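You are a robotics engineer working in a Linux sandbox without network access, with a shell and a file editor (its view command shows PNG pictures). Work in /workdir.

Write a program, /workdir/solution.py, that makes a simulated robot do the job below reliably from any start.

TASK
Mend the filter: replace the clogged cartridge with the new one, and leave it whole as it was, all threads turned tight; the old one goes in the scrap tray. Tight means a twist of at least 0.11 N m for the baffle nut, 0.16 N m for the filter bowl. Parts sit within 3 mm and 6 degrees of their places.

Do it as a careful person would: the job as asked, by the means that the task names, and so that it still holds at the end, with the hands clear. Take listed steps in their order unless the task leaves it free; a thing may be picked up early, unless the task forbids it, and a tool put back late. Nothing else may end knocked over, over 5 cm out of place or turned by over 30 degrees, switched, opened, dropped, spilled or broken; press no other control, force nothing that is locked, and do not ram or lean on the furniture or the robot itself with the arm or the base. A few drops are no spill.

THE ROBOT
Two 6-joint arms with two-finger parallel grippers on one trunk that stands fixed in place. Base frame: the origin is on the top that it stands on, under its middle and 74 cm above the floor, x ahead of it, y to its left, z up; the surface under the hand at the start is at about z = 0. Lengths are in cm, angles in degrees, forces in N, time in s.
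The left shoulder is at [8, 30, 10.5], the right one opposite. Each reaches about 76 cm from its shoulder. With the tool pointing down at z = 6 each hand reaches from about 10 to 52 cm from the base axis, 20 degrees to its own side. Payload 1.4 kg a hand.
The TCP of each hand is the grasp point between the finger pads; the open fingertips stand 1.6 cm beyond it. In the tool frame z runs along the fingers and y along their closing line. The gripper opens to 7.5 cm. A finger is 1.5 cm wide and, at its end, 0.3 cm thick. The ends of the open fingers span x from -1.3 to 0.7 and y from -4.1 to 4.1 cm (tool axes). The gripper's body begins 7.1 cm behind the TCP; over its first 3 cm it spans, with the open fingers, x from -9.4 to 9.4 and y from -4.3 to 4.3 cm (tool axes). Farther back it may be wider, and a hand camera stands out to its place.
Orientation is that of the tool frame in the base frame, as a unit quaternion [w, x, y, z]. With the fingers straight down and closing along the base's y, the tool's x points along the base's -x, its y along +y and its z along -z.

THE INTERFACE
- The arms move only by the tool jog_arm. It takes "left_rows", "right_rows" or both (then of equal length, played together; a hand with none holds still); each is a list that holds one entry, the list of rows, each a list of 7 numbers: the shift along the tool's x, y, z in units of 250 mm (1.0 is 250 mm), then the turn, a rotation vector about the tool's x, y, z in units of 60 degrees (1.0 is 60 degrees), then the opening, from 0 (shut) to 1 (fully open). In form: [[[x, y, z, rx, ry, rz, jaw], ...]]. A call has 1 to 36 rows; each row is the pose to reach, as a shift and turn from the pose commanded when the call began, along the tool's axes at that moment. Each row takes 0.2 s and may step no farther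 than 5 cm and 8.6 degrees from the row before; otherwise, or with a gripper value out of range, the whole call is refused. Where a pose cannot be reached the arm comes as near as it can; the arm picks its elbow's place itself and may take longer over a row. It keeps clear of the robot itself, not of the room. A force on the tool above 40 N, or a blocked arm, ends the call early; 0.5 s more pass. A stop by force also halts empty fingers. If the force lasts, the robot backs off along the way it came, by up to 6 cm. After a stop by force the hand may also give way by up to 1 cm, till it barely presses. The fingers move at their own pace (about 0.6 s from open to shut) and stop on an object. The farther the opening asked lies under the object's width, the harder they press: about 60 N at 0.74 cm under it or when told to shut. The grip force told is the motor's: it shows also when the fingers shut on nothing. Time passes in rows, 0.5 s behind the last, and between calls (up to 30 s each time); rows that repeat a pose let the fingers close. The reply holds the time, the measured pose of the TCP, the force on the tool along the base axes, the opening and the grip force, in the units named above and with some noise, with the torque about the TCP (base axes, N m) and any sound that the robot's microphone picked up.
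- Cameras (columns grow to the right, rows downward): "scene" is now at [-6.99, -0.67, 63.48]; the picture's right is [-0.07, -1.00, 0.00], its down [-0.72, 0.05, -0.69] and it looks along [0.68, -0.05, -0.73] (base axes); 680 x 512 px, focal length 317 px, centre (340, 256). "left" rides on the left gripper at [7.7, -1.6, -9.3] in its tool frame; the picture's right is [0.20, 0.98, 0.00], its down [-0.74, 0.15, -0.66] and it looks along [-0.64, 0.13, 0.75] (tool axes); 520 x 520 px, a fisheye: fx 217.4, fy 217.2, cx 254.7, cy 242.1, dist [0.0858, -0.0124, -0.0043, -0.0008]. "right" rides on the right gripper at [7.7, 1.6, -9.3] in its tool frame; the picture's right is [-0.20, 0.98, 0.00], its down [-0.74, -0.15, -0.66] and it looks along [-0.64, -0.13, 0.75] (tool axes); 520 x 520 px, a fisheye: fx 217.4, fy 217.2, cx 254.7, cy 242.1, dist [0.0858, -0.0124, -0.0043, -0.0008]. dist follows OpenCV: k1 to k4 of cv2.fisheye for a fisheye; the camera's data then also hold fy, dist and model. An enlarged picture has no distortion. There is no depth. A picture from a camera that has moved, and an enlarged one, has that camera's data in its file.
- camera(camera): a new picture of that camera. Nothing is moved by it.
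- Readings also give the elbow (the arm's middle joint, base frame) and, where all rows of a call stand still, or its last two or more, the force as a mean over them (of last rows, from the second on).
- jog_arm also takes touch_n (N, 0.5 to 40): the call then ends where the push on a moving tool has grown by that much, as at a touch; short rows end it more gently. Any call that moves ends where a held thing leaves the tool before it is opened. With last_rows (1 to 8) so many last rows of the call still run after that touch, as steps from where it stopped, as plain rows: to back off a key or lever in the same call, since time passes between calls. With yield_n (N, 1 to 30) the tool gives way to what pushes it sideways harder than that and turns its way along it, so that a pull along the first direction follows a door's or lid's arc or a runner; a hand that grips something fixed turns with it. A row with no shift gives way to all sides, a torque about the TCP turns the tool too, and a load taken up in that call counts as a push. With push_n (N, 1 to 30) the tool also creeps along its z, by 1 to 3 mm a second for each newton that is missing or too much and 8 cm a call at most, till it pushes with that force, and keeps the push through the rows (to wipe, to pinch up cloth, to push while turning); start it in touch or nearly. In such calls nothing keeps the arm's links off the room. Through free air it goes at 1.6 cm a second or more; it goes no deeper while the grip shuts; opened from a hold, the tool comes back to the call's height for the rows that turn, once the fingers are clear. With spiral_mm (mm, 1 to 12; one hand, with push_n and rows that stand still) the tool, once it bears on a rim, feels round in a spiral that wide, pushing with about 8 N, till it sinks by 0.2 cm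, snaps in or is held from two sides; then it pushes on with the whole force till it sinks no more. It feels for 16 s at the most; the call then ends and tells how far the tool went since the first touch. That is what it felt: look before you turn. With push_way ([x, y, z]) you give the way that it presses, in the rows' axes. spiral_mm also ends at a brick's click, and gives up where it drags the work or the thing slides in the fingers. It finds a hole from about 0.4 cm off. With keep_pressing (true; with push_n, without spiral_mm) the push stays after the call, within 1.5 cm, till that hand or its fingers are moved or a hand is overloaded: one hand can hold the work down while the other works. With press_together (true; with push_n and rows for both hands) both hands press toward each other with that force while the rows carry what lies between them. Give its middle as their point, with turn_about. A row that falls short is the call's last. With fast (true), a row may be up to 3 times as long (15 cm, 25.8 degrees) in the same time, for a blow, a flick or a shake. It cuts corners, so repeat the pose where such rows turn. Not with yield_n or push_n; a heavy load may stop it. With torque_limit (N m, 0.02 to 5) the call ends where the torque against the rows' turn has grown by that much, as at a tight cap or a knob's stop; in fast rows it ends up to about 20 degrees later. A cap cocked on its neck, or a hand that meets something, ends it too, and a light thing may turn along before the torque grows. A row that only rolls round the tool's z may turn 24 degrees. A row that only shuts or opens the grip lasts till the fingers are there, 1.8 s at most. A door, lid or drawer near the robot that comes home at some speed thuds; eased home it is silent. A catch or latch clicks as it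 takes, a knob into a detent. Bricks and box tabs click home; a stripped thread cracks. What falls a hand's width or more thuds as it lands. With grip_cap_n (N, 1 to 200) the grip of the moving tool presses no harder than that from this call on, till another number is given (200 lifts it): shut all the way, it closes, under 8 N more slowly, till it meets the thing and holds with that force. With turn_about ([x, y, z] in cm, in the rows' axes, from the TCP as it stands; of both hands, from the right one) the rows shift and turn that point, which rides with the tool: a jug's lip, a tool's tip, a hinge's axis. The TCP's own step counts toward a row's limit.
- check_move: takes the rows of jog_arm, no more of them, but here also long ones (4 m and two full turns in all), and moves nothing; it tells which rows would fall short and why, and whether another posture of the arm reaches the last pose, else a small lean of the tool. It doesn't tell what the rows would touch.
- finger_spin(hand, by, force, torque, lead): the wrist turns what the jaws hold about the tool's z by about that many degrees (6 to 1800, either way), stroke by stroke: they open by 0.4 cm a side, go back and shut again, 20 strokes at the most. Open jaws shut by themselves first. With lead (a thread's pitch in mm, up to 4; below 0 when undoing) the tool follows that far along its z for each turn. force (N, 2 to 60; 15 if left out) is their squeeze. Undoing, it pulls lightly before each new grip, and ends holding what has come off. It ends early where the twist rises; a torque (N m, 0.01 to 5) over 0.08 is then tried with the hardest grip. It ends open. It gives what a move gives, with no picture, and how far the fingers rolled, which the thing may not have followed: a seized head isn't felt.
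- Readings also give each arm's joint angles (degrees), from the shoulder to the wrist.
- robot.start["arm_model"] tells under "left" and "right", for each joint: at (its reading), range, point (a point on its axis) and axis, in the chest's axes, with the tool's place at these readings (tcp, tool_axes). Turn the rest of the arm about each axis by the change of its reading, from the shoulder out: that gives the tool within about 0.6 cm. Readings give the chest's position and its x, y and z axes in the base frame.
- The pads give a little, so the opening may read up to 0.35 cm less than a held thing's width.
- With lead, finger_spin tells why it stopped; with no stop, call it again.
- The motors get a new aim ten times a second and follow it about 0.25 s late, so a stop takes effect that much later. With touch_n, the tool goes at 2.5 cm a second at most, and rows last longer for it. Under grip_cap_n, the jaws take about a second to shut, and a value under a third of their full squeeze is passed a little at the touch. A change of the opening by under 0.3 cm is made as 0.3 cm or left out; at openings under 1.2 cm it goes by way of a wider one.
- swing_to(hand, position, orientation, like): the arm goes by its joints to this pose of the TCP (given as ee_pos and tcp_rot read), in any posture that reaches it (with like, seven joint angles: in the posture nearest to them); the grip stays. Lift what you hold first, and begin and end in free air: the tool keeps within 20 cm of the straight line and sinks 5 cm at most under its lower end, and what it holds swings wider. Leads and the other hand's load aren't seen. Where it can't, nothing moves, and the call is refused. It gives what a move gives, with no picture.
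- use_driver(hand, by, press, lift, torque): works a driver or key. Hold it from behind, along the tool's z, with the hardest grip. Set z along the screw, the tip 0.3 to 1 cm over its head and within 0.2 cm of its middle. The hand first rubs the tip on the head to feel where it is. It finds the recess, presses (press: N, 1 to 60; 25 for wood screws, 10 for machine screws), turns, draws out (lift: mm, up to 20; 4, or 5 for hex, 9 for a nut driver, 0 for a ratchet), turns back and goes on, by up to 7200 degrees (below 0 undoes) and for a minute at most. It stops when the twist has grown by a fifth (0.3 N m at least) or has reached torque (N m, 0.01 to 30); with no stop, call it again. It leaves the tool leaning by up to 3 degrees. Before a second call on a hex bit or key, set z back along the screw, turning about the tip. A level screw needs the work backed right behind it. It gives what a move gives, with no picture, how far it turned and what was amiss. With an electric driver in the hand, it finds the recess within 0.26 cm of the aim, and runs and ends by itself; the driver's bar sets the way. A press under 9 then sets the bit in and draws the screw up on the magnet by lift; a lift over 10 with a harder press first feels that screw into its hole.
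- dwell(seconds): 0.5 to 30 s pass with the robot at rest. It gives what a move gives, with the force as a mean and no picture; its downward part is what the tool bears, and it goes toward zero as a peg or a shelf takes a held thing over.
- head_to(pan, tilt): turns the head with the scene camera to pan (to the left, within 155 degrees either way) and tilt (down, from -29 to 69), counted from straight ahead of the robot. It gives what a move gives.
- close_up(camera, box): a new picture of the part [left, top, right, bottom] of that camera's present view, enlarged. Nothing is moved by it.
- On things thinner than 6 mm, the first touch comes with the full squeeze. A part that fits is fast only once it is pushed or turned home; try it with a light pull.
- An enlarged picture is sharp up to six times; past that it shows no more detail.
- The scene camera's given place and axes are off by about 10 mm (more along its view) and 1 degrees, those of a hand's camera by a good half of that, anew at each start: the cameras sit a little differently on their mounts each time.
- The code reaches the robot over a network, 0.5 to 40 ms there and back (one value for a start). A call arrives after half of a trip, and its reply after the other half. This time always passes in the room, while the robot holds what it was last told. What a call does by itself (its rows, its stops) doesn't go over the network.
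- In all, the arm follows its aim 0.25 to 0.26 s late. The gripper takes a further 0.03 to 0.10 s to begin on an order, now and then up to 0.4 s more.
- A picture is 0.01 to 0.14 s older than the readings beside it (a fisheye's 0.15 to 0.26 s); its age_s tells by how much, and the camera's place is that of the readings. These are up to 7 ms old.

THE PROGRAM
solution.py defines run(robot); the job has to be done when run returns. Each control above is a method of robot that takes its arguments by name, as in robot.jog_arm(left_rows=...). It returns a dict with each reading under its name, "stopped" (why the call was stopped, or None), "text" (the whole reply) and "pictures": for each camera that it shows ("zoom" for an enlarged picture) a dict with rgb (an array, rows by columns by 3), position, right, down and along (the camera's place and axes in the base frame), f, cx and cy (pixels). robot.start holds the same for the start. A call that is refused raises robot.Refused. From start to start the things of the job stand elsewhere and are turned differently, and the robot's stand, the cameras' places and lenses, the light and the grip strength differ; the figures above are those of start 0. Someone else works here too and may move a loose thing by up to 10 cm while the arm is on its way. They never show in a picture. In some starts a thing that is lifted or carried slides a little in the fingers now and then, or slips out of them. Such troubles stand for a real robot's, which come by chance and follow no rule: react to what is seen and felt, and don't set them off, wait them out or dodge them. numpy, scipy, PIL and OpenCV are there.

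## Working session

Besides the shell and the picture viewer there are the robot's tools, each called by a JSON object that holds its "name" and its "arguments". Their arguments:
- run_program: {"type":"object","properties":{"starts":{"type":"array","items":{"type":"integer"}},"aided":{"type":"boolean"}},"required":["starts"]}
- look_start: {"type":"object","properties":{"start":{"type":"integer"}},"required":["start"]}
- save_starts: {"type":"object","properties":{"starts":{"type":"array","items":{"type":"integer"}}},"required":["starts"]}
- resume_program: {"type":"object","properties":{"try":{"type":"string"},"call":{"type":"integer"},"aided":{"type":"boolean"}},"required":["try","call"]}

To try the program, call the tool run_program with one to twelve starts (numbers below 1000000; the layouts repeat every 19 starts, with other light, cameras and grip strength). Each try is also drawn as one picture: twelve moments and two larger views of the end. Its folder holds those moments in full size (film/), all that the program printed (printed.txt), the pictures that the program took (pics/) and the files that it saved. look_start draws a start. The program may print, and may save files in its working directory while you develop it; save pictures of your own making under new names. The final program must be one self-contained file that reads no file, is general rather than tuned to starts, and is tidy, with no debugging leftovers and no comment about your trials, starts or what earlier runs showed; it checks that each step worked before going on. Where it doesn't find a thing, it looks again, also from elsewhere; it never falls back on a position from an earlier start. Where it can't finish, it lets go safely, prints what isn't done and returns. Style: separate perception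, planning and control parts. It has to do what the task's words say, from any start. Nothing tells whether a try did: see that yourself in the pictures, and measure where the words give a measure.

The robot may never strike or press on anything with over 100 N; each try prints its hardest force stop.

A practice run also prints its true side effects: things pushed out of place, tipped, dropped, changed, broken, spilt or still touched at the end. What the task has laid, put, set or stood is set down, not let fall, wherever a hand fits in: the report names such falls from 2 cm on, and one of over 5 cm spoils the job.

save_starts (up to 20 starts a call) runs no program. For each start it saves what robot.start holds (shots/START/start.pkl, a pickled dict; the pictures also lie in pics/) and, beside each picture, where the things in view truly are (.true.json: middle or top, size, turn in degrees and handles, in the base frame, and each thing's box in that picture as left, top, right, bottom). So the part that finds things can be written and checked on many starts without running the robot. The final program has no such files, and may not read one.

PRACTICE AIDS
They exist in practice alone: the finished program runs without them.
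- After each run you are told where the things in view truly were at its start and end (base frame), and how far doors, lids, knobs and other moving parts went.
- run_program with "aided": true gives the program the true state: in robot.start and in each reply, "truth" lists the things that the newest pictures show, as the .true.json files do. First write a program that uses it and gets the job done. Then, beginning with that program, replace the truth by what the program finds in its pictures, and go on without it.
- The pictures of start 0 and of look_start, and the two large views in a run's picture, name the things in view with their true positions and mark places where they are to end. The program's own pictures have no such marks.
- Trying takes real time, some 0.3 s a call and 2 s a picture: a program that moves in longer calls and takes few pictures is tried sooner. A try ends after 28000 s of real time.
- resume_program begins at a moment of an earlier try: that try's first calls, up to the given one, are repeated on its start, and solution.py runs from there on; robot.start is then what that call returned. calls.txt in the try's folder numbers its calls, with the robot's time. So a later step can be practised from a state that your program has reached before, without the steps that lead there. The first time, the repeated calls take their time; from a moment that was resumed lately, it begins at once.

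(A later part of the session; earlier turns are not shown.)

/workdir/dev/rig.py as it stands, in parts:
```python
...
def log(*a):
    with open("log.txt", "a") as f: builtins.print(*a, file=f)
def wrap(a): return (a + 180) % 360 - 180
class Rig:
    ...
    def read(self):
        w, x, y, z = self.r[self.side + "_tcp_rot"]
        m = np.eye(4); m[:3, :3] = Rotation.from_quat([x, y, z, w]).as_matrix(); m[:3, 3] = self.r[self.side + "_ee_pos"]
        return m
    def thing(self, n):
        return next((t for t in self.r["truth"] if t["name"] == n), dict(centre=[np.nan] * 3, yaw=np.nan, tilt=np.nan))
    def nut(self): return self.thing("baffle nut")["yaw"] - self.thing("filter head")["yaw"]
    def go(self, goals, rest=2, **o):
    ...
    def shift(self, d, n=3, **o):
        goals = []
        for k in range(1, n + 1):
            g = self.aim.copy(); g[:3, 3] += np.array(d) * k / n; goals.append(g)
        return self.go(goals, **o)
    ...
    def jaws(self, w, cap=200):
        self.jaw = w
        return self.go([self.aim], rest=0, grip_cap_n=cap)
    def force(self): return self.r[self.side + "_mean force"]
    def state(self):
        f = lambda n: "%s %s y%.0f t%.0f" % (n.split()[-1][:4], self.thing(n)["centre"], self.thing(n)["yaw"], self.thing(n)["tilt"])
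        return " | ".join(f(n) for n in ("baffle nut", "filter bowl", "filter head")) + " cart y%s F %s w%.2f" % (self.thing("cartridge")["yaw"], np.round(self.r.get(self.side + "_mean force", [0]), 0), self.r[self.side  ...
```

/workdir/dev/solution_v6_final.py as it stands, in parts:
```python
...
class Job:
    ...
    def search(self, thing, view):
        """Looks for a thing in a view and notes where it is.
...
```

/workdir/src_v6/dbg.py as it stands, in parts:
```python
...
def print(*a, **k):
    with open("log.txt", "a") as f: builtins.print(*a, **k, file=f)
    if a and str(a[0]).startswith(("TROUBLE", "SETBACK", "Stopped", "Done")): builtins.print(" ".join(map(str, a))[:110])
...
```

```bash
cd /workdir; cat $(ls -d runs/* | tail -1)/log.txt | sed 's/34\.//g; s/14\.//g'
```

```text
trial 0 nut [0, 0, 9.0] y64 t0 | bowl [1, 1, 10.1] y86 t0 | head [0, 0, 5.2] y-91 t0 cart y49.0 F [ 0. -0.  0.] w4.32
  down nut [0, 0, 9.0] y64 t0 | bowl [0, 1, 9.8] y86 t0 | head [0, 0, 5.2] y-91 t0 cart y49.0 F [ 0. -1.  0.] w4.32
  down nut [0, 0, 9.1] y65 t0 | bowl [0, 0, 9.6] y84 t0 | head [0, 0, 5.2] y-90 t0 cart y50.0 F [ 2. -1.  1.] w4.32
  down nut [0, 0, 9.0] y65 t0 | bowl [0, 0, 9.6] y84 t0 | head [0, 0, 5.2] y-90 t0 cart y50.0 F [ 1. -0.  3.] w4.32
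  down nut [0, 0, 9.0] y65 t0 | bowl [0, 0, 9.6] y84 t0 | head [0, 0, 5.2] y-90 t0 cart y50.0 F [ 1. -1.  6.] w4.32
  ease nut [0, 0, 9.0] y65 t0 | bowl [0, 0, 9.6] y84 t0 | head [0, 0, 5.2] y-90 t0 cart y50.0 F [-1.  1.  3.] w4.32
  ccw nut [33.9, 0, 9.1] y66 t1 | bowl [33.9, 0, 9.7] y88 t1 | head [0, 0, 5.2] y-89 t1 cart y51.0 F [-0.  3. -1.] w4.16
  up nut [33.6, 0, 9.2] y65 t3 | bowl [33.5, 0, 10.4] y90 t1 | head [33.8, 0, 5.3] y-90 t3 cart y50.0 F [ 1.  1. -2.] w4.19
  cw nut [33.6, 1, 9.2] y65 t3 | bowl [33.6, 3, 10.4] y45 t2 | head [33.8, 0, 5.3] y-90 t3 cart y50.0 F [ 3. -3.  0.] w4.19
trial 1 nut [33.6, 1, 9.2] y65 t3 | bowl [33.6, 3, 10.4] y45 t2 | head [33.8, 0, 5.3] y-90 t3 cart y50.0 F [ 3. -3.  0.] w4.19
  down nut [33.8, 0, 9.1] y64 t1 | bowl [33.6, 2, 10.3] y45 t3 | head [33.9, 0, 5.2] y-90 t1 cart y50.0 F [ 3. -3.  1.] w4.19
  down nut [33.8, 0, 9.1] y65 t1 | bowl [33.6, 2, 10.3] y45 t3 | head [33.9, 0, 5.2] y-90 t1 cart y50.0 F [ 2. -2.  1.] w4.19
  down nut [33.9, 0, 9.1] y65 t1 | bowl [33.7, 2, 10.2] y45 t3 | head [33.9, 0, 5.2] y-90 t1 cart y50.0 F [ 2. -2.  1.] w4.19
  down nut [33.9, 0, 9.1] y65 t1 | bowl [33.7, 2, 10.0] y45 t3 | head [33.9, 0, 5.2] y-90 t1 cart y50.0 F [ 1. -1.  1.] w4.19
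  down nut [33.9, 0, 9.1] y65 t0 | bowl [33.7, 2, 9.9] y45 t3 | head [33.9, 0, 5.2] y-90 t0 cart y50.0 F [ 1. -1.  1.] w4.19
  down nut [33.9, 0, 9.1] y65 t0 | bowl [33.7, 2, 9.7] y45 t4 | head [33.9, 0, 5.2] y-90 t0 cart y50.0 F [ 2. -1.  3.] w4.19
  down nut [0, 0, 9.0] y65 t0 | bowl [33.8, 2, 9.7] y45 t4 | head [0, 0, 5.2] y-90 t0 cart y50.0 F [ 1. -1.  5.] w4.19
  ease nut [0, 0, 9.0] y65 t0 | bowl [33.8, 2, 9.7] y45 t4 | head [0, 0, 5.2] y-90 t0 cart y50.0 F [ 0. -1. -1.] w4.19
  ccw nut [33.7, 13.8, 9.2] y65 t3 | bowl [33.7, 13.7, 9.8] y73 t3 | head [33.9, 13.9, 5.3] y-89 t3 cart y51.0 F [1. 3. 3.] w4.06
  up nut [33.3, 13.8, 9.3] y65 t5 | bowl [33.1, 13.6, 10.3] y73 t4 | head [33.7, 13.9, 5.4] y-90 t5 cart y50.0 F [ 1.  1. -2.] w4.03
  cw nut [33.5, 1, 9.2] y64 t4 | bowl [33.3, 3, 10.5] y28 t5 | head [33.8, 0, 5.3] y-90 t4 cart y50.0 F [-1. -0. -1.] w4.03
trial 2 nut [33.5, 1, 9.2] y64 t4 | bowl [33.3, 3, 10.5] y28 t5 | head [33.8, 0, 5.3] y-90 t4 cart y50.0 F [-1. -0. -1.] w4.03
  down nut [33.6, 1, 9.2] y64 t3 | bowl [33.5, 3, 10.4] y28 t5 | head [33.8, 0, 5.3] y-90 t3 cart y49.0 F [ 1. -2.  1.] w4.03
  down nut [33.7, 0, 9.1] y64 t2 | bowl [33.5, 3, 10.3] y28 t5 | head [33.9, 0, 5.2] y-90 t2 cart y49.0 F [ 1. -1.  1.] w4.03
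  down nut [33.8, 0, 9.1] y64 t1 | bowl [33.6, 3, 10.2] y28 t5 | head [33.9, 0, 5.2] y-90 t1 cart y49.0 F [ 2. -2.  1.] w4.03
  down nut [33.9, 0, 9.1] y64 t1 | bowl [33.6, 2, 10.1] y28 t5 | head [33.9, 0, 5.2] y-90 t1 cart y49.0 F [ 1. -1.  1.] w4.03
  down nut [33.9, 0, 9.1] y64 t0 | bowl [33.7, 2, 9.9] y28 t5 | head [0, 0, 5.2] y-90 t0 cart y49.0 F [ 0. -1.  1.] w4.03
  down nut [33.9, 1, 9.1] y64 t0 | bowl [33.7, 2, 9.7] y28 t5 | head [0, 1, 5.2] y-90 t0 cart y50.0 F [ 2. -2.  1.] w4.03
  down nut [0, 1, 9.0] y64 t0 | bowl [33.7, 2, 9.7] y28 t5 | head [0, 0, 5.2] y-90 t0 cart y50.0 F [ 3. -2.  7.] w4.03
  ease nut [33.9, 1, 9.1] y64 t0 | bowl [33.7, 2, 9.7] y28 t4 | head [0, 1, 5.2] y-90 t0 cart y50.0 F [-1. -0. -1.] w4.03
  ccw nut [33.1, 13.7, 9.4] y65 t7 | bowl [33.0, 13.7, 9.9] y50 t7 | head [33.5, 13.9, 5.5] y-90 t7 cart y50.0 F [2. 3. 5.] w3.63
  up nut [32.9, 13.5, 9.5] y65 t9 | bowl [32.6, 13.3, 10.5] y49 t9 | head [33.4, 13.7, 5.6] y-90 t9 cart y50.0 F [-0.  3. -2.] w3.60
  cw nut [32.8, 4, 9.5] y65 t9 | bowl [32.4, 6, 10.1] y17 t17 | head [33.4, 2, 5.6] y-90 t9 cart y50.0 F [-0.  3. -2.] w0.00
```

```bash
cd /workdir; cat > dev/x2.py <<'P'
def run(robot):
    s = robot.start
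    print("at resume:", s["t"], s["left_torque"], s["left_ft_force"], s["left_ee_pos"], s["left_tcp_rot"])
    g = Rig(robot)
    print(g.state())
    for k in range(3):
        g.r.update(robot.dwell(seconds=0.5)); print(g.state())
P
cat dev/rig.py dev/x2.py > solution.py
```

```text
(no output)
```

{"name": "resume_program", "arguments": {"try": "038_start126", "call": 528, "aided": true}}

```text
start 126: the program ran to its end; ended at 1072 s after 4 calls; force stops 0; side effects: filter bowl is still touched; picture: runs/045_start126/film.png
truly, at the start (base frame, cm): cartridge middle [29.0, 6.7, 2.5], turned -6.0 degrees; baffle nut middle [34.0, 14.0, 9.0], turned -90.0 degrees; filter bowl middle [34.0, 14.0, 9.0], turned -90.0 degrees; bowl guard middle [34.0, 14.0, 7.9], turned -90.0 degrees; clogged cartridge middle [34.0, 14.0, 6.6], turned -90.0 degrees; scrap tray top [38.5, -3.5, 1.2], turned -90.0 degrees; yellow cloth middle [26.6, -33.0, 1.7], its own corners [[36.7, -30.4, 0.8], [34.6, -38.5, 0.1], [21.4, -36.5, 0.1], [21.7, -22.9, 0.1]], 29% lying open; filter head middle [34.0, 14.0, 5.2], turned -90.0 degrees; filter service board middle [34.0, 14.0, 1.0], turned -90.0 degrees; filter leaflet middle [59.9, 19.2, 13.3], turned -96.0 degrees; scrap tray middle [38.5, -3.5, 2.2], turned -90.0 degrees; grey t-shirt middle [30.7, 61.7, 4.4], its own corners (two of the hem, then the upper outer ends) [[31.6, 52.3, 0.4], [28.8, 62.7, 0.2], [43.6, 53.6, 1.2], [24.8, 54.8, 0.1]], the middle of its top edge [34.0, 72.7, 0.4], 12% lying open
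truly, at the end (base frame, cm): cartridge middle [34.0, 14.1, 6.6], turned 53.0 degrees; baffle nut middle [34.0, 14.1, 9.1], turned 92.0 degrees; filter bowl middle [34.0, 14.1, 9.6], turned 85.0 degrees; bowl guard middle [33.5, 28.0, 3.7], turned -62.0 degrees; clogged cartridge middle [39.4, -3.6, 2.9], turned -63.0 degrees; scrap tray top [38.5, -3.5, 1.2], turned -90.0 degrees; filter head middle [34.0, 14.1, 5.2], turned -90.0 degrees; filter service board middle [34.0, 14.0, 1.0], turned -90.0 degrees; scrap tray middle [38.5, -3.5, 2.2], turned -90.0 degrees; yellow cloth middle [26.6, -33.0, 1.7], its own corners [[36.7, -30.4, 0.8], [34.6, -38.5, 0.1], [21.4, -36.5, 0.1], [21.7, -22.9, 0.1]], 29% lying open; filter leaflet middle [59.9, 19.2, 13.3], turned -96.0 degrees
at resume: 1068.7 [0.06, -0.02, -0.02] [1.0, -1.1, 1.5] [34.13, 13.79, 9.12] [0.171, 0.272, 0.946, -0.035]
nut [34.0, 14.1, 9.1] y92 t0 | bowl [34.0, 14.1, 9.6] y85 t0 | head [34.0, 14.1, 5.2] y-90 t0 cart y53.0 F [ 2. -2.  2.] w4.32
nut [34.0, 14.1, 9.1] y92 t0 | bowl [34.0, 14.1, 9.6] y85 t0 | head [34.0, 14.1, 5.2] y-90 t0 cart y53.0 F [ 1. -1.  1.] w4.32
nut [34.0, 14.1, 9.1] y92 t0 | bowl [34.0, 14.1, 9.6] y85 t0 | head [34.0, 14.1, 5.2] y-90 t0 cart y53.0 F [ 1. -1.  2.] w4.32
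nut [34.0, 14.1, 9.1] y92 t0 | bowl [34.0, 14.1, 9.6] y85 t0 | head [34.0, 14.1, 5.2] y-90 t0 cart y53.0 F [ 1. -1.  2.] w4.32
```

```bash
cd /workdir; cat > dev/x3.py <<'P'
def run(robot):
    g = Rig(robot); rng = np.random.default_rng(1)
    home = g.aim.copy(); home[:3, 3] = [34.13, 13.79, 9.12]
    def to(d, n=3, tries=3):
        goal = home.copy(); goal[:3, 3] += d
        for _ in range(tries):
            miss = goal[:3, 3] - g.read()[:3, 3]
            if np.linalg.norm(miss) < 0.05: break
            g.aim = g.read(); g.aim[:3, :3] = home[:3, :3]
            g.shift(miss, n=n)
    for trial in range(4):
        to([0, 0, 0.5])
        log("trial", trial, g.state())
        for k in range(8):
            g.shift([0, 0, -0.15])
            if g.force()[2] > 4: break
        log("  down", g.state())
        for k in range(5):
            g.shift([0, 0, 0.3], n=2); log("  up", g.state())
P
cat dev/rig.py dev/x3.py > solution.py
```

```text
(no output)
```

{"name": "resume_program", "arguments": {"try": "038_start126", "call": 526, "aided": true}}

```text
start 126: the program ran to its end; ended at 1142 s after 53 calls; force stops 0; side effects: filter bowl is still touched; picture: runs/046_start126/film.png
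truly, at the start (base frame, cm): cartridge middle [29.0, 6.7, 2.5], turned -6.0 degrees; baffle nut middle [34.0, 14.0, 9.0], turned -90.0 degrees; filter bowl middle [34.0, 14.0, 9.0], turned -90.0 degrees; bowl guard middle [34.0, 14.0, 7.9], turned -90.0 degrees; clogged cartridge middle [34.0, 14.0, 6.6], turned -90.0 degrees; scrap tray top [38.5, -3.5, 1.2], turned -90.0 degrees; yellow cloth middle [26.6, -33.0, 1.7], its own corners [[36.7, -30.4, 0.8], [34.6, -38.5, 0.1], [21.4, -36.5, 0.1], [21.7, -22.9, 0.1]], 29% lying open; filter head middle [34.0, 14.0, 5.2], turned -90.0 degrees; filter service board middle [34.0, 14.0, 1.0], turned -90.0 degrees; filter leaflet middle [59.9, 19.2, 13.3], turned -96.0 degrees; scrap tray middle [38.5, -3.5, 2.2], turned -90.0 degrees; grey t-shirt middle [30.7, 61.7, 4.4], its own corners (two of the hem, then the upper outer ends) [[31.6, 52.3, 0.4], [28.8, 62.7, 0.2], [43.6, 53.6, 1.2], [24.8, 54.8, 0.1]], the middle of its top edge [34.0, 72.7, 0.4], 12% lying open
truly, at the end (base frame, cm): cartridge middle [34.0, 14.1, 6.6], turned 50.0 degrees; baffle nut middle [34.0, 14.1, 9.0], turned 65.0 degrees; filter bowl middle [34.0, 14.0, 10.9], turned 86.0 degrees; bowl guard middle [33.5, 28.0, 3.7], turned -62.0 degrees; clogged cartridge middle [39.4, -3.6, 2.9], turned -63.0 degrees; scrap tray top [38.5, -3.5, 1.2], turned -90.0 degrees; filter head middle [34.0, 14.1, 5.2], turned -90.0 degrees; filter service board middle [34.0, 14.0, 1.0], turned -90.0 degrees; scrap tray middle [38.5, -3.5, 2.2], turned -90.0 degrees; yellow cloth middle [26.6, -33.0, 1.7], its own corners [[36.7, -30.4, 0.8], [34.6, -38.5, 0.1], [21.4, -36.5, 0.1], [21.7, -22.9, 0.1]], 29% lying open; filter leaflet middle [59.9,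 19.2, 13.3], turned -96.0 degrees
```

```bash
cd /workdir; cat $(ls -d runs/* | tail -1)/log.txt | cut -c1-150
```

```text
trial 0 nut [34.0, 14.0, 9.0] y64 t0 | bowl [34.0, 14.0, 10.2] y87 t0 | head [34.0, 14.0, 5.2] y-91 t0 cart y49.0 F [ 0. -0. -0.] w4.32
  down nut [34.0, 14.0, 9.0] y64 t0 | bowl [34.0, 14.0, 9.6] y86 t0 | head [34.1, 14.0, 5.2] y-90 t0 cart y50.0 F [ 0. -1.  9.] w4.32
  up nut [34.0, 14.0, 9.0] y64 t0 | bowl [34.0, 14.0, 9.6] y86 t0 | head [34.1, 14.0, 5.2] y-90 t0 cart y50.0 F [-0. -0. -1.] w4.32
  up nut [34.0, 14.0, 9.0] y65 t0 | bowl [34.0, 14.0, 9.8] y86 t0 | head [34.0, 14.0, 5.2] y-90 t0 cart y50.0 F [-1. -0. -2.] w4.32
  up nut [34.0, 14.0, 9.0] y65 t0 | bowl [34.0, 14.0, 10.1] y86 t0 | head [34.0, 14.0, 5.2] y-90 t0 cart y50.0 F [ 0. -0. -1.] w4.32
  up nut [34.0, 14.0, 9.0] y65 t0 | bowl [34.0, 14.1, 10.3] y86 t0 | head [34.0, 14.0, 5.2] y-90 t0 cart y50.0 F [ 0. -0. -2.] w4.32
  up nut [34.0, 14.0, 9.0] y65 t0 | bowl [34.0, 14.0, 10.7] y86 t0 | head [34.0, 14.0, 5.2] y-90 t0 cart y50.0 F [-1.  0. -2.] w4.32
trial 1 nut [34.0, 14.0, 9.0] y65 t0 | bowl [33.9, 14.1, 10.1] y86 t0 | head [34.0, 14.0, 5.2] y-90 t0 cart y50.0 F [-0.  0.  0.] w4.32
  down nut [34.0, 14.0, 9.0] y65 t0 | bowl [34.0, 14.0, 9.6] y86 t0 | head [34.0, 14.0, 5.2] y-90 t0 cart y50.0 F [ 1. -0.  8.] w4.32
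  up nut [34.0, 14.0, 9.1] y65 t0 | bowl [34.0, 14.0, 9.6] y86 t0 | head [34.0, 14.0, 5.2] y-90 t0 cart y50.0 F [-3.  1. -4.] w4.32
  up nut [34.0, 14.1, 9.0] y65 t0 | bowl [34.1, 14.0, 9.9] y86 t0 | head [34.0, 14.1, 5.2] y-90 t0 cart y50.0 F [-2.  1. -2.] w4.32
  up nut [34.0, 14.1, 9.0] y65 t0 | bowl [34.0, 14.0, 10.1] y86 t0 | head [34.0, 14.1, 5.2] y-90 t0 cart y50.0 F [-0.  0. -2.] w4.32
  up nut [34.0, 14.1, 9.0] y65 t0 | bowl [34.1, 14.0, 10.4] y86 t0 | head [34.0, 14.1, 5.2] y-90 t0 cart y50.0 F [-1.  0. -2.] w4.32
  up nut [34.0, 14.1, 9.0] y65 t0 | bowl [34.1, 14.0, 10.7] y86 t0 | head [34.0, 14.1, 5.2] y-90 t0 cart y50.0 F [ 0.  0. -2.] w4.32
trial 2 nut [34.0, 14.1, 9.0] y65 t0 | bowl [34.0, 14.1, 10.2] y86 t0 | head [34.0, 14.1, 5.2] y-90 t0 cart y50.0 F [-1.  1. -1.] w4.32
  down nut [34.0, 14.0, 9.0] y65 t0 | bowl [34.0, 14.0, 9.6] y86 t0 | head [34.0, 14.0, 5.2] y-90 t0 cart y50.0 F [ 1. -0.  5.] w4.32
  up nut [34.0, 14.0, 9.1] y65 t0 | bowl [34.0, 14.0, 9.6] y86 t0 | head [34.0, 14.0, 5.2] y-90 t0 cart y50.0 F [-1.  0. -3.] w4.32
  up nut [34.0, 14.0, 9.0] y65 t0 | bowl [34.1, 14.0, 9.9] y86 t0 | head [34.0, 14.0, 5.2] y-90 t0 cart y50.0 F [ 0. -0. -2.] w4.32
  up nut [34.0, 14.0, 9.0] y65 t0 | bowl [34.0, 14.0, 10.1] y86 t0 | head [34.0, 14.0, 5.2] y-90 t0 cart y50.0 F [ 1. -0. -2.] w4.32
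  up nut [34.0, 14.0, 9.0] y65 t0 | bowl [34.1, 14.0, 10.5] y86 t0 | head [34.0, 14.0, 5.2] y-90 t0 cart y50.0 F [-0.  1. -2.] w4.32
  up nut [34.0, 14.0, 9.0] y65 t0 | bowl [34.1, 14.0, 10.8] y86 t0 | head [34.0, 14.0, 5.2] y-90 t0 cart y50.0 F [ 0.  0. -2.] w4.32
trial 3 nut [34.0, 14.0, 9.0] y65 t0 | bowl [33.9, 14.1, 10.2] y86 t0 | head [34.0, 14.0, 5.2] y-90 t0 cart y50.0 F [-2.  1. -1.] w4.32
  down nut [34.0, 14.0, 9.0] y65 t0 | bowl [34.0, 14.0, 9.6] y86 t0 | head [34.0, 14.0, 5.2] y-90 t0 cart y50.0 F [ 1. -0.  4.] w4.32
  up nut [34.0, 14.1, 9.0] y65 t0 | bowl [34.0, 14.0, 9.6] y86 t0 | head [34.0, 14.1, 5.2] y-90 t0 cart y50.0 F [-2.  2. -3.] w4.32
  up nut [34.0, 14.1, 9.0] y65 t0 | bowl [34.0, 14.0, 9.9] y86 t0 | head [34.0, 14.1, 5.2] y-90 t0 cart y50.0 F [ 1. -1. -1.] w4.32
  up nut [34.0, 14.1, 9.0] y65 t0 | bowl [34.0, 14.0, 10.2] y86 t0 | head [34.0, 14.1, 5.2] y-90 t0 cart y50.0 F [ 0. -0. -1.] w4.32
  up nut [34.0, 14.1, 9.0] y65 t0 | bowl [34.0, 14.0, 10.5] y86 t0 | head [34.0, 14.1, 5.2] y-90 t0 cart y50.0 F [-0.  0. -1.] w4.32
  up nut [34.0, 14.1, 9.0] y65 t0 | bowl [34.0, 14.0, 10.9] y86 t0 | head [34.0, 14.1, 5.2] y-90 t0 cart y50.0 F [-0.  0. -2.] w4.32
```

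```bash
cd /workdir; cat >> dev/rig.py <<'P'
    def to(self, goal, n=3, tries=3, within=0.05):
        for _ in range(tries):
            now = self.read()
            turn = Rotation.from_matrix(goal[:3, :3] @ now[:3, :3].T).as_rotvec()
            miss = goal[:3, 3] - now[:3, 3]
            if np.linalg.norm(miss) < within and np.linalg.norm(turn) < 0.01: break
            self.aim = now
            goals = []
            for k in range(1, n + 1):
                m = np.eye(4); m[:3, :3] = Rotation.from_rotvec(turn * k / n).as_matrix() @ now[:3, :3]; m[:3, 3] = now[:3, 3] + miss * k / n
                goals.append(m)
            self.go(goals)
def offset(home, d, tilt=(0, 0), pivot_below=4.2):
    m = np.eye(4); m[:3, :3] = Rotation.from_rotvec([tilt[0], tilt[1], 0], degrees=True).as_matrix()
    c = home[:3, 3] - [0, 0, pivot_below]; m[:3, 3] = c - m[:3, :3] @ c + d
    return m @ home
P
cat > dev/x4.py <<'P'
def run(robot):
    g = Rig(robot); rng = np.random.default_rng(1)
    home = g.aim.copy(); home[:3, 3] = [34.13, 13.79, 9.12]
    for trial in range(120):
        d = rng.uniform(-0.2, 0.2, 2); tilt = rng.uniform(-1.5, 1.5, 2); step = rng.choice([0.06, 0.15, 0.15, 0.3])
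        g.to(offset(home, [*d, 0.55], tilt))
        n0 = g.nut(); b0 = g.thing("filter bowl"); h0 = g.thing("filter head"); trace = []
        for k in range(20):
            before, nb = g.read()[:3, 3] - home[:3, 3], g.nut()
            g.shift([0, 0, -step])
            if abs(wrap(g.nut() - nb)) > 1: trace.append("%+.0f from %s to %s" % (wrap(g.nut() - nb), before.round(2), (g.read()[:3, 3] - home[:3, 3]).round(2)))
            if g.force()[2] > 4: break
        n1 = g.nut(); b1 = g.thing("filter bowl"); z = g.read()[2, 3] - home[2, 3]
        g.shift([0, 0, 0.9], n=6)
        log(trial, "d", d.round(2), "tilt", tilt.round(1), "step", step, "bowl0", np.round(np.array(b0["centre"]) - h0["centre"], 1), b0["tilt"], "end z %.2f" % z, b1["centre"][2], "dyaw %+.0f" % wrap(b1["yaw"] - b0["yaw"]), "NUT %+.0f up %+.0f" % (wrap(n1 - n0), wrap(g.nut() - n1)), "w%.2f" % g.r["left_gripper_width"], trace)
        if g.r["left_gripper_width"] < 3.9: break
P
cat dev/rig.py dev/x4.py > solution.py
```

```text
(no output)
```

{"name": "resume_program", "arguments": {"try": "038_start126", "call": 526, "aided": true}}

```text
start 126: the program ran to its end; ended at 2659 s after 985 calls; force stops 0; side effects: filter bowl is still touched; filter baffle does not stay where it was left; filter element does not stay where it was left; picture: runs/047_start126/film.png
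truly, at the start (base frame, cm): cartridge middle [29.0, 6.7, 2.5], turned -6.0 degrees; baffle nut middle [34.0, 14.0, 9.0], turned -90.0 degrees; filter bowl middle [34.0, 14.0, 9.0], turned -90.0 degrees; bowl guard middle [34.0, 14.0, 7.9], turned -90.0 degrees; clogged cartridge middle [34.0, 14.0, 6.6], turned -90.0 degrees; scrap tray top [38.5, -3.5, 1.2], turned -90.0 degrees; yellow cloth middle [26.6, -33.0, 1.7], its own corners [[36.7, -30.4, 0.8], [34.6, -38.5, 0.1], [21.4, -36.5, 0.1], [21.7, -22.9, 0.1]], 29% lying open; filter head middle [34.0, 14.0, 5.2], turned -90.0 degrees; filter service board middle [34.0, 14.0, 1.0], turned -90.0 degrees; filter leaflet middle [59.9, 19.2, 13.3], turned -96.0 degrees; scrap tray middle [38.5, -3.5, 2.2], turned -90.0 degrees; grey t-shirt middle [30.7, 61.7, 4.4], its own corners (two of the hem, then the upper outer ends) [[31.6, 52.3, 0.4], [28.8, 62.7, 0.2], [43.6, 53.6, 1.2], [24.8, 54.8, 0.1]], the middle of its top edge [34.0, 72.7, 0.4], 12% lying open
truly, at the end (base frame, cm): cartridge middle [33.5, 14.6, 6.8], turned 87.0 degrees; baffle nut middle [33.4, 14.7, 9.3], turned 102.0 degrees; filter bowl middle [33.3, 14.8, 9.9], turned 72.0 degrees; bowl guard middle [33.2, 28.2, 3.7], turned -62.0 degrees; clogged cartridge middle [39.0, -3.3, 2.9], turned -63.0 degrees; scrap tray top [38.2, -3.2, 1.2], turned -90.0 degrees; filter head middle [33.5, 14.5, 5.4], turned -90.0 degrees; filter service board middle [33.7, 14.3, 1.0], turned -90.0 degrees; scrap tray middle [38.2, -3.2, 2.2], turned -90.0 degrees; yellow cloth middle [26.6, -33.0, 1.7], its own corners [[36.7, -30.4, 0.8], [34.6, -38.5, 0.1], [21.4, -36.5, 0.1], [21.7, -22.9, 0.1]], 29% lying open; filter leaflet middle [59.9,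 19.2, 13.3], turned -96.0 degrees
```

```bash
cd /workdir; f=$(ls -d runs/* | tail -1)/log.txt; wc -l $f; grep -oE "NUT [+-][0-9]+ up [+-][0-9]+" $f | sort | uniq -c; grep -vE "NUT [+-][01] up [+-][01] " $f | cut -c1-220; echo; sed -n '1~12p' $f | cut -c1-160
```

```text
120 runs/047_start126/log.txt
     73 NUT +0 up +0
      6 NUT +0 up +1
      7 NUT +0 up -1
      7 NUT +1 up +0
      4 NUT +1 up -1
      1 NUT +40 up +0
      1 NUT +5 up +0
      1 NUT +7 up +0
     12 NUT -1 up +0
      5 NUT -1 up +1
      1 NUT -2 up +0
      1 NUT -3 up +0
      1 NUT -6 up +0
0 d [0.   0.18] tilt [-1.1  1.3] step 0.06 bowl0 [0.1 0.2 5. ] 2 end z -0.01 9.7 dyaw -1 NUT +7 up +0 w4.32 ['+6 from [0.04 0.17 0.23] to [0.09 0.13 0.15]']
13 d [-0.01 -0.09] tilt [-1.5  0.4] step 0.3 bowl0 [-0.3  0.1  5. ] 3 end z 0.07 9.8 dyaw +0 NUT +40 up +0 w4.19 ['+40 from [0.07 0.02 0.32] to [0.08 0.04 0.07]']
36 d [0.05 0.08] tilt [ 0.1 -0.6] step 0.06 bowl0 [-0.2  0.2  4.9] 5 end z 0.13 9.7 dyaw +0 NUT -3 up +0 w4.19 ['-3 from [0.01 0.04 0.29] to [ 0.01 -0.01  0.18]']
45 d [0.04 0.14] tilt [0.7 0.3] step 0.3 bowl0 [-0.2  0.1  5. ] 1 end z 0.04 9.7 dyaw -1 NUT +5 up +0 w4.19 ['+5 from [0.03 0.12 0.28] to [0.02 0.04 0.04]']
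61 d [-0.17  0.17] tilt [ 0.4 -1.1] step 0.15 bowl0 [-0.4  0.2  4.8] 6 end z 0.27 9.8 dyaw +0 NUT -2 up +0 w4.19 ['-2 from [-0.14  0.1   0.4 ] to [-0.14  0.09  0.3 ]']
65 d [0.19 0.06] tilt [ 1.3 -0.5] step 0.06 bowl0 [-0.3  0.2  4.8] 6 end z 0.17 9.7 dyaw +1 NUT -6 up +0 w4.19 ['-6 from [ 0.1  -0.02  0.3 ] to [ 0.   -0.12  0.19]']

0 d [0.   0.18] tilt [-1.1  1.3] step 0.06 bowl0 [0.1 0.2 5. ] 2 end z -0.01 9.7 dyaw -1 NUT +7 up +0 w4.32 ['+6 from [0.04 0.17 0.23] to [0.09 0.13 0.15]']
12 d [-0.12 -0.17] tilt [1.1 1.1] step 0.3 bowl0 [-0.3  0.   5. ] 2 end z -0.03 9.7 dyaw +1 NUT +0 up +0 w4.19 []
24 d [ 0.2 -0.1] tilt [-0.7 -1.3] step 0.3 bowl0 [-0.3  0.1  4.9] 3 end z 0.10 9.7 dyaw +0 NUT +0 up +0 w4.19 []
36 d [0.05 0.08] tilt [ 0.1 -0.6] step 0.06 bowl0 [-0.2  0.2  4.9] 5 end z 0.13 9.7 dyaw +0 NUT -3 up +0 w4.19 ['-3 from [0.01 0.04 0.29] to [ 0.01 -0.01  0.18]
48 d [-0.19 -0.13] tilt [0.5 0.2] step 0.15 bowl0 [-0.2  0.1  5. ] 1 end z 0.17 9.8 dyaw +2 NUT +0 up +0 w4.19 []
60 d [-0.15 -0.05] tilt [-0.5  1.1] step 0.15 bowl0 [-0.3  0.2  4.8] 3 end z 0.23 9.8 dyaw +0 NUT +0 up +0 w4.19 []
72 d [-0.05 -0.18] tilt [ 0.4 -1.4] step 0.15 bowl0 [-0.5  0.   4.7] 6 end z 0.31 9.8 dyaw -1 NUT +1 up -1 w4.19 []
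84 d [0.08 0.13] tilt [-0.4  1.3] step 0.15 bowl0 [-0.2  0.3  4.7] 4 end z 0.22 9.7 dyaw +0 NUT +0 up +0 w4.19 []
96 d [-0.01  0.12] tilt [0.4 0.2] step 0.3 bowl0 [-0.4  0.1  4.8] 4 end z 0.23 9.7 dyaw +0 NUT +0 up +1 w4.19 []
108 d [-0.19 -0.13] tilt [-0.6  0.1] step 0.15 bowl0 [-0.4  0.1  4.7] 3 end z 0.30 9.7 dyaw -1 NUT +0 up -1 w4.19 []
```

```bash
cd /workdir; cat > dev/x5.py <<'P'
def run(robot):
    g = Rig(robot); rng = np.random.default_rng(2)
    home = g.aim.copy(); home[:3, 3] = [34.13, 13.79, 9.12]
    for trial in range(170):
        d = rng.uniform(-0.2, 0.2, 2); tilt = rng.uniform(-1.5, 1.5, 2); h = rng.uniform(0.45, 0.9)
        g.to(offset(home, [*d, h], tilt), tries=2)
        n0 = g.nut(); b0 = g.thing("filter bowl"); h0 = g.thing("filter head")
        r = g.jaws(5.5); heard = [l for l in r["text"].split("\n") if "heard" in l]
        g.to(home, tries=2)
        n1 = g.nut(); b1 = g.thing("filter bowl"); h1 = g.thing("filter head")
        g.jaws(0, 25); n2 = g.nut()
        g.shift([0, 0, 0.9], n=6)
        log(trial, "h %.2f" % h, "bowl0", np.round(np.array(b0["centre"]) - h0["centre"], 1), b0["tilt"], "bowl1", np.round(np.array(b1["centre"]) - h1["centre"], 1), b1["tilt"], "dyaw %+.0f" % wrap(b1["yaw"] - b0["yaw"]), "NUT %+.0f grip %+.0f up %+.0f" % (wrap(n1 - n0), wrap(n2 - n1), wrap(g.nut() - n2)), "at %.0f" % g.nut(), "w%.2f" % g.r["left_gripper_width"], heard)
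        if g.r["left_gripper_width"] < 3.9: break
P
cat dev/rig.py dev/x5.py > solution.py
```

```text
(no output)
```

{"name": "resume_program", "arguments": {"try": "038_start126", "call": 526, "aided": true}}

```text
start 126: the program ran to its end; ended at 2841 s after 1168 calls; force stops 0; side effects: filter bowl is still touched; picture: runs/048_start126/film.png
truly, at the start (base frame, cm): cartridge middle [29.0, 6.7, 2.5], turned -6.0 degrees; baffle nut middle [34.0, 14.0, 9.0], turned -90.0 degrees; filter bowl middle [34.0, 14.0, 9.0], turned -90.0 degrees; bowl guard middle [34.0, 14.0, 7.9], turned -90.0 degrees; clogged cartridge middle [34.0, 14.0, 6.6], turned -90.0 degrees; scrap tray top [38.5, -3.5, 1.2], turned -90.0 degrees; yellow cloth middle [26.6, -33.0, 1.7], its own corners [[36.7, -30.4, 0.8], [34.6, -38.5, 0.1], [21.4, -36.5, 0.1], [21.7, -22.9, 0.1]], 29% lying open; filter head middle [34.0, 14.0, 5.2], turned -90.0 degrees; filter service board middle [34.0, 14.0, 1.0], turned -90.0 degrees; filter leaflet middle [59.9, 19.2, 13.3], turned -96.0 degrees; scrap tray middle [38.5, -3.5, 2.2], turned -90.0 degrees; grey t-shirt middle [30.7, 61.7, 4.4], its own corners (two of the hem, then the upper outer ends) [[31.6, 52.3, 0.4], [28.8, 62.7, 0.2], [43.6, 53.6, 1.2], [24.8, 54.8, 0.1]], the middle of its top edge [34.0, 72.7, 0.4], 12% lying open
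truly, at the end (base frame, cm): cartridge middle [34.0, 14.1, 6.6], turned 50.0 degrees; baffle nut middle [34.0, 14.0, 9.0], turned 73.0 degrees; filter bowl middle [34.0, 14.0, 10.4], turned 45.0 degrees; bowl guard middle [33.5, 28.0, 3.7], turned -62.0 degrees; clogged cartridge middle [39.4, -3.5, 2.9], turned -63.0 degrees; scrap tray top [38.5, -3.5, 1.2], turned -90.0 degrees; filter head middle [34.0, 14.0, 5.2], turned -90.0 degrees; filter service board middle [34.0, 14.0, 1.0], turned -90.0 degrees; scrap tray middle [38.5, -3.5, 2.2], turned -90.0 degrees; yellow cloth middle [26.6, -33.0, 1.7], its own corners [[36.7, -30.4, 0.8], [34.6, -38.5, 0.1], [21.4, -36.5, 0.1], [21.7, -22.9, 0.1]], 29% lying open; filter leaflet middle [59.9, 19.2, 13.3], turned -96.0 degrees
```

```bash
cd /workdir; cp dev/solution_v6_final.py solution.py; f=$(ls -d runs/* | tail -1)/log.txt; wc -l $f; grep -oE "NUT [+-][0-9]+ " $f | sort | uniq -c; grep -vE "NUT [+-][01] grip [+-][01] up [+-][01] " $f | cut -c1-200 | head -30; echo; sed -n '1~14p' $f | cut -c1-160; grep -oE "bowl1 \[[^]]*\] [0-9]+" $f | sed 's/-0\. /0. /g; s/  */ /g; s/\[ /[/' | sort | uniq -c | sort -rn | head -12; grep -c heard $f
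```

```text
170 runs/048_start126/log.txt
    136 NUT +0 
     15 NUT +1 
      1 NUT +2 
      1 NUT +4 
     17 NUT -1 
53 h 0.55 bowl0 [-0.2  0.1  5. ] 1 bowl1 [0.  0.  4.4] 0 dyaw -10 NUT +2 grip +0 up +0 at 157 w4.22 []
160 h 0.50 bowl0 [ 0.  -0.1  5. ] 1 bowl1 [0.  0.  4.4] 0 dyaw -34 NUT +4 grip +0 up +0 at 163 w4.29 []

0 h 0.72 bowl0 [-0.2 -0.1  5.1] 2 bowl1 [0.  0.  4.4] 0 dyaw -1 NUT +0 grip +0 up +0 at 155 w4.32 []
14 h 0.73 bowl0 [0.  0.1 5.3] 1 bowl1 [0.  0.  4.4] 0 dyaw +0 NUT +0 grip +0 up +0 at 155 w4.32 []
28 h 0.54 bowl0 [-0.2 -0.2  5. ] 2 bowl1 [0.  0.  4.4] 0 dyaw +1 NUT +0 grip +0 up +1 at 156 w4.29 []
42 h 0.57 bowl0 [0.2 0.  5. ] 1 bowl1 [0.  0.  4.4] 0 dyaw -1 NUT +0 grip +0 up +0 at 155 w4.26 []
56 h 0.50 bowl0 [-0.1  0.2  4.9] 2 bowl1 [0.  0.  4.4] 0 dyaw +0 NUT +0 grip +0 up +0 at 158 w4.22 []
70 h 0.77 bowl0 [0.1 0.  5.2] 1 bowl1 [0.  0.  4.4] 0 dyaw -2 NUT +0 grip +0 up +0 at 158 w4.22 []
84 h 0.74 bowl0 [-0.1  0.1  5.3] 2 bowl1 [0.  0.  4.4] 0 dyaw +4 NUT +0 grip +0 up +0 at 158 w4.26 []
98 h 0.80 bowl0 [-0.1  0.2  5.4] 2 bowl1 [0.  0.  4.4] 0 dyaw +0 NUT +0 grip +0 up +0 at 159 w4.32 []
112 h 0.68 bowl0 [0.1 0.1 5.1] 2 bowl1 [0.  0.  4.4] 0 dyaw +0 NUT +0 grip +0 up +0 at 159 w4.29 []
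126 h 0.61 bowl0 [0.  0.1 5. ] 1 bowl1 [0.  0.  4.4] 0 dyaw +0 NUT +0 grip +0 up +0 at 159 w4.32 []
140 h 0.84 bowl0 [-0.2  0.   5.3] 2 bowl1 [0.  0.  4.4] 0 dyaw +0 NUT +0 grip +0 up +0 at 159 w4.32 []
154 h 0.81 bowl0 [-0.1  0.   5.3] 1 bowl1 [0.  0.  4.4] 0 dyaw +0 NUT +0 grip +0 up +0 at 159 w4.32 []
168 h 0.61 bowl0 [ 0.  -0.1  5. ] 1 bowl1 [0.  0.  4.4] 0 dyaw +0 NUT +0 grip +0 up +0 at 163 w4.22 []
    170 bowl1 [0. 0. 4.4] 0
0
```

```bash
cd /workdir; python3 - <<'P'
import re,numpy as np
rows=[]
rng=np.random.default_rng(2)
for l in open("runs/048_start126/log.txt"):
    d = rng.uniform(-0.2, 0.2, 2); tilt = rng.uniform(-1.5, 1.5, 2); h = rng.uniform(0.45, 0.9)
    m=re.match(r"(\d+) h (\S+) bowl0 \[(.*?)\] (\S+) bowl1 .*dyaw (\S+) NUT (\S+) .* at (\S+) ",l)
    b=[float(x) for x in m[3].split()]
    rows.append((int(m[1]),h,*b,float(m[4]),float(m[5]),float(m[6]),float(m[7]),*d,*tilt))
R=np.array(rows)
np.set_printoptions(precision=2,suppress=True,linewidth=160)
print("trial h bx by bz tilt dyaw nut at dx dy tx ty")
print(R[np.abs(R[:,6])>=4])
off=np.hypot(R[:,2],R[:,3])
for lo,hi in ((0,0.05),(0.05,0.15),(0.15,0.25),(0.25,1)):
    s=(off>=lo)&(off<hi); print("off",lo,hi,s.sum(),np.abs(R[s,6]).mean().round(2),(np.abs(R[s,6])>=4).mean().round(2))
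for lo,hi in ((4.8,5.05),(5.05,5.15),(5.15,5.25),(5.25,5.6)):
    s=(R[:,4]>=lo)&(R[:,4]<hi); print("z",lo,hi,s.sum(),np.abs(R[s,6]).mean().round(2),(np.abs(R[s,6])>=4).mean().round(2))
for t in range(4):
    s=R[:,5]==t; print("tilt",t,s.sum(),np.abs(R[s,6]).mean().round(2),(np.abs(R[s,6])>=4).mean().round(2))
print(R[:,8].astype(int))
P
```

```text
trial h bx by bz tilt dyaw nut at dx dy tx ty
[[ 15.     0.7    0.     0.2    5.1    1.    10.     1.   156.     0.     0.19  -0.82   0.57]
 [ 24.     0.65  -0.2    0.     5.1    1.     4.     0.   155.    -0.17  -0.1    0.36  -0.34]
 [ 25.     0.63   0.1    0.2    5.     1.   -10.     1.   156.     0.12   0.13   0.14   0.88]
 [ 27.     0.58  -0.1    0.2    5.     1.     5.     0.   155.     0.02   0.09  -0.92   0.15]
 [ 36.     0.48  -0.1    0.2    4.9    1.    11.     0.   155.     0.09   0.15  -1.16  -0.91]
 [ 53.     0.55  -0.2    0.1    5.     1.   -10.     2.   157.    -0.18   0.1   -0.41   0.47]
 [ 72.     0.74   0.2   -0.1    5.1    1.   -17.     0.   158.     0.15  -0.12   0.91   0.35]
 [ 73.     0.56   0.1    0.1    5.     2.   -11.     0.   158.     0.07   0.1    1.14   1.26]
 [ 84.     0.74  -0.1    0.1    5.3    2.     4.     0.   158.    -0.11  -0.02  -1.05   1.27]
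 [ 86.     0.53  -0.1    0.1    4.9    1.   -18.     0.   159.    -0.19   0.07   0.21   1.02]
 [101.     0.52  -0.2    0.2    4.9    1.     7.     0.   159.    -0.09   0.17   0.31  -1.27]
 [115.     0.5    0.2    0.1    5.     1.     9.     0.   158.     0.11   0.15  -0.09   0.93]
 [122.     0.47   0.1    0.     5.     2.   -12.     1.   159.     0.17   0.01   0.81  -1.2 ]
 [128.     0.6   -0.2    0.2    5.     2.    22.     0.   159.    -0.12   0.19   0.36  -0.98]
 [160.     0.5    0.    -0.1    5.     1.   -34.     4.   163.     0.07  -0.14  -0.12   0.92]
 [162.     0.65   0.     0.1    5.     1.    -5.     1.   163.     0.13   0.09   0.41  -1.05]]
off 0 0.05 11 0.09 0.0
off 0.05 0.15 79 1.41 0.08
off 0.15 0.25 65 1.49 0.12
off 0.25 1 15 2.4 0.13
z 4.8 5.05 68 2.5 0.18
z 5.05 5.15 37 1.08 0.08
z 5.15 5.25 26 0.31 0.0
z 5.25 5.6 36 0.72 0.03
tilt 0 16 0.19 0.0
tilt 1 97 1.73 0.12
tilt 2 57 1.3 0.07
tilt 3 0 nan nan
[155 155 154 155 155 155 155 155 155 155 155 154 155 155 155 156 155 155 155 155 155 155 155 155 155 156 156 155 156 155 155 155 155 155 155 155 155 155 155
 155 155 155 155 155 155 155 155 155 155 155 155 155 155 157 158 158 158 158 158 158 158 158 158 158 158 158 158 158 158 158 158 158 158 158 158 158 158 158
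 158 158 158 158 158 158 158 158 159 159 159 159 159 159 158 159 159 159 159 159 159 158 159 159 158 159 159 158 159 159 158 158 159 159 159 158 159 158 158
 158 158 158 158 158 159 159 159 159 159 159 159 159 159 159 159 159 158 159 159 159 159 159 159 158 159 158 158 158 159 159 159 158 159 159 158 159 159 159
 158 158 159 159 163 163 163 163 163 163 163 163 163 163]<stdin>:19: RuntimeWarning: Mean of empty slice.
numpy/_core/_methods.py:144: RuntimeWarning: invalid value encountered in scalar divide
  ret = ret.dtype.type(ret / rcount)
```

```bash
cd /workdir; cat > dev/t62.py <<'P'
import pickle,glob,sys,re,numpy as np
def load(f):
    with open(f,"rb") as h:
        while True:
            try: yield pickle.load(h)
            except EOFError: return
def wrap(a): return (a+180)%360-180
# how far each threaded part turns, against the head, after it was tightened
for d in sorted(sum([glob.glob("/workdir/runs/%s*"%a) for a in sys.argv[1:]],[])):
    try: L=open(d+"/log.txt").read().split("\n")
    except FileNotFoundError: continue
    recs=[(r["t"],{x["name"]:x for x in r["truth"]}) for r in load(d+"/log.pkl") if r["truth"]]
    out=[]
    for name in ("baffle nut","filter bowl"):
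        ks=[k for k,l in enumerate(L) if l.startswith("TIGHT "+name)]
        if not ks: continue
        k=ks[-1]; t=float(re.search(r" t(\d+) ",L[k-1])[1]); y=re.search(r" y(-?[\d.]+) t\d+$",L[k-1])
        later=[(tt,g[name]["yaw"],g["filter head"]["yaw"]) for tt,g in recs if tt>t and name in g and "filter head" in g]
        if not later: continue
        out.append("%s %s release %+.0f later %+.0f"%(name.split()[-1],L[k].split("Tz")[1].split()[0],wrap(later[0][1]-float(y[1])) if y else np.nan,wrap(later[-1][1]-later[-1][2]-later[0][1]+later[0][2])))
    print(d.split("/")[-1]," | ".join(out))
P
python3 dev/t62.py 031 032 034 035 036 | awk '{k=$5" "$7" / "$12" "$14; c[k]++} END{for(k in c) print c[k], "nut release,later / bowl release,later:", k}' | sort -rn
```

```text
17 nut release,later / bowl release,later: +0 +0 / +0 +0
17 nut release,later / bowl release,later:   /  
5 nut release,later / bowl release,later: +0 +0 / +0 +1
4 nut release,later / bowl release,later: +nan +1 / +nan +0
4 nut release,later / bowl release,later: +nan +0 / +nan +0
3 nut release,later / bowl release,later: +0 +1 / +0 +0
2 nut release,later / bowl release,later: +nan +0 / +nan +1
1 nut release,later / bowl release,later: +nan -1 / +nan -1
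1 nut release,later / bowl release,later: +0 -1 / +0 +0
1 nut release,later / bowl release,later: +0 +78 / -1 +1
1 nut release,later / bowl release,later: +0 +2 / +0 +0
1 nut release,later / bowl release,later: +0 +12 / +0 +0
1 nut release,later / bowl release,later: +0 +1 / +1 +0
1 nut release,later / bowl release,later: +0 +0 / +1 +0
1 nut release,later / bowl release,later: +0 +0 / +0 -1
```

```bash
cd /workdir; sed -e 's/default_rng(2)/default_rng(3)/; s/rng.uniform(0.45, 0.9)/rng.uniform(0.85, 1.45)/; s/range(170)/range(200)/; s/rng.uniform(-0.2, 0.2, 2)/rng.uniform(-0.22, 0.22, 2)/; s/g.shift(\[0, 0, 0.9\], n=6)/g.shift([0, 0, 1.2], n=6)/' dev/x5.py > dev/x6.py; cat dev/rig.py dev/x6.py > solution.py
```

```text
(no output)
```

{"name": "resume_program", "arguments": {"try": "038_start126", "call": 526, "aided": true}}

```text
start 126: the program ran to its end; ended at 1585 s after 341 calls; force stops 0; side effects: filter head was pushed out of place; filter bowl is still touched; picture: runs/049_start126/film.png
truly, at the start (base frame, cm): cartridge middle [29.0, 6.7, 2.5], turned -6.0 degrees; baffle nut middle [34.0, 14.0, 9.0], turned -90.0 degrees; filter bowl middle [34.0, 14.0, 9.0], turned -90.0 degrees; bowl guard middle [34.0, 14.0, 7.9], turned -90.0 degrees; clogged cartridge middle [34.0, 14.0, 6.6], turned -90.0 degrees; scrap tray top [38.5, -3.5, 1.2], turned -90.0 degrees; yellow cloth middle [26.6, -33.0, 1.7], its own corners [[36.7, -30.4, 0.8], [34.6, -38.5, 0.1], [21.4, -36.5, 0.1], [21.7, -22.9, 0.1]], 29% lying open; filter head middle [34.0, 14.0, 5.2], turned -90.0 degrees; filter service board middle [34.0, 14.0, 1.0], turned -90.0 degrees; filter leaflet middle [59.9, 19.2, 13.3], turned -96.0 degrees; scrap tray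 middle [38.5, -3.5, 2.2], turned -90.0 degrees; grey t-shirt middle [30.7, 61.7, 4.4], its own corners (two of the hem, then the upper outer ends) [[31.6, 52.3, 0.4], [28.8, 62.7, 0.2], [43.6, 53.6, 1.2], [24.8, 54.8, 0.1]], the middle of its top edge [34.0, 72.7, 0.4], 12% lying open
truly, at the end (base frame, cm): cartridge middle [35.9, 13.1, 7.6], turned 47.0 degrees; baffle nut middle [36.8, 12.5, 9.8], turned 78.0 degrees; filter bowl middle [36.9, 12.3, 10.3], turned 6.0 degrees; bowl guard middle [33.5, 27.9, 3.7], turned -62.0 degrees; clogged cartridge middle [39.3, -3.6, 2.9], turned -63.0 degrees; scrap tray top [38.5, -3.5, 1.2], turned -90.0 degrees; filter head middle [35.5, 13.4, 6.3], turned -95.0 degrees; filter service board middle [34.0, 14.0, 1.0], turned -90.0 degrees; scrap tray middle [38.5, -3.5, 2.2], turned -90.0 degrees; yellow cloth middle [26.6, -33.0, 1.7], its own corners [[36.7, -30.4, 0.8], [34.6, -38.5, 0.1], [21.4, -36.5, 0.1], [21.7, -22.9, 0.1]], 29% lying open; filter leaflet middle [59.9, 19.2, 13.3], turned -96.0 degrees
```

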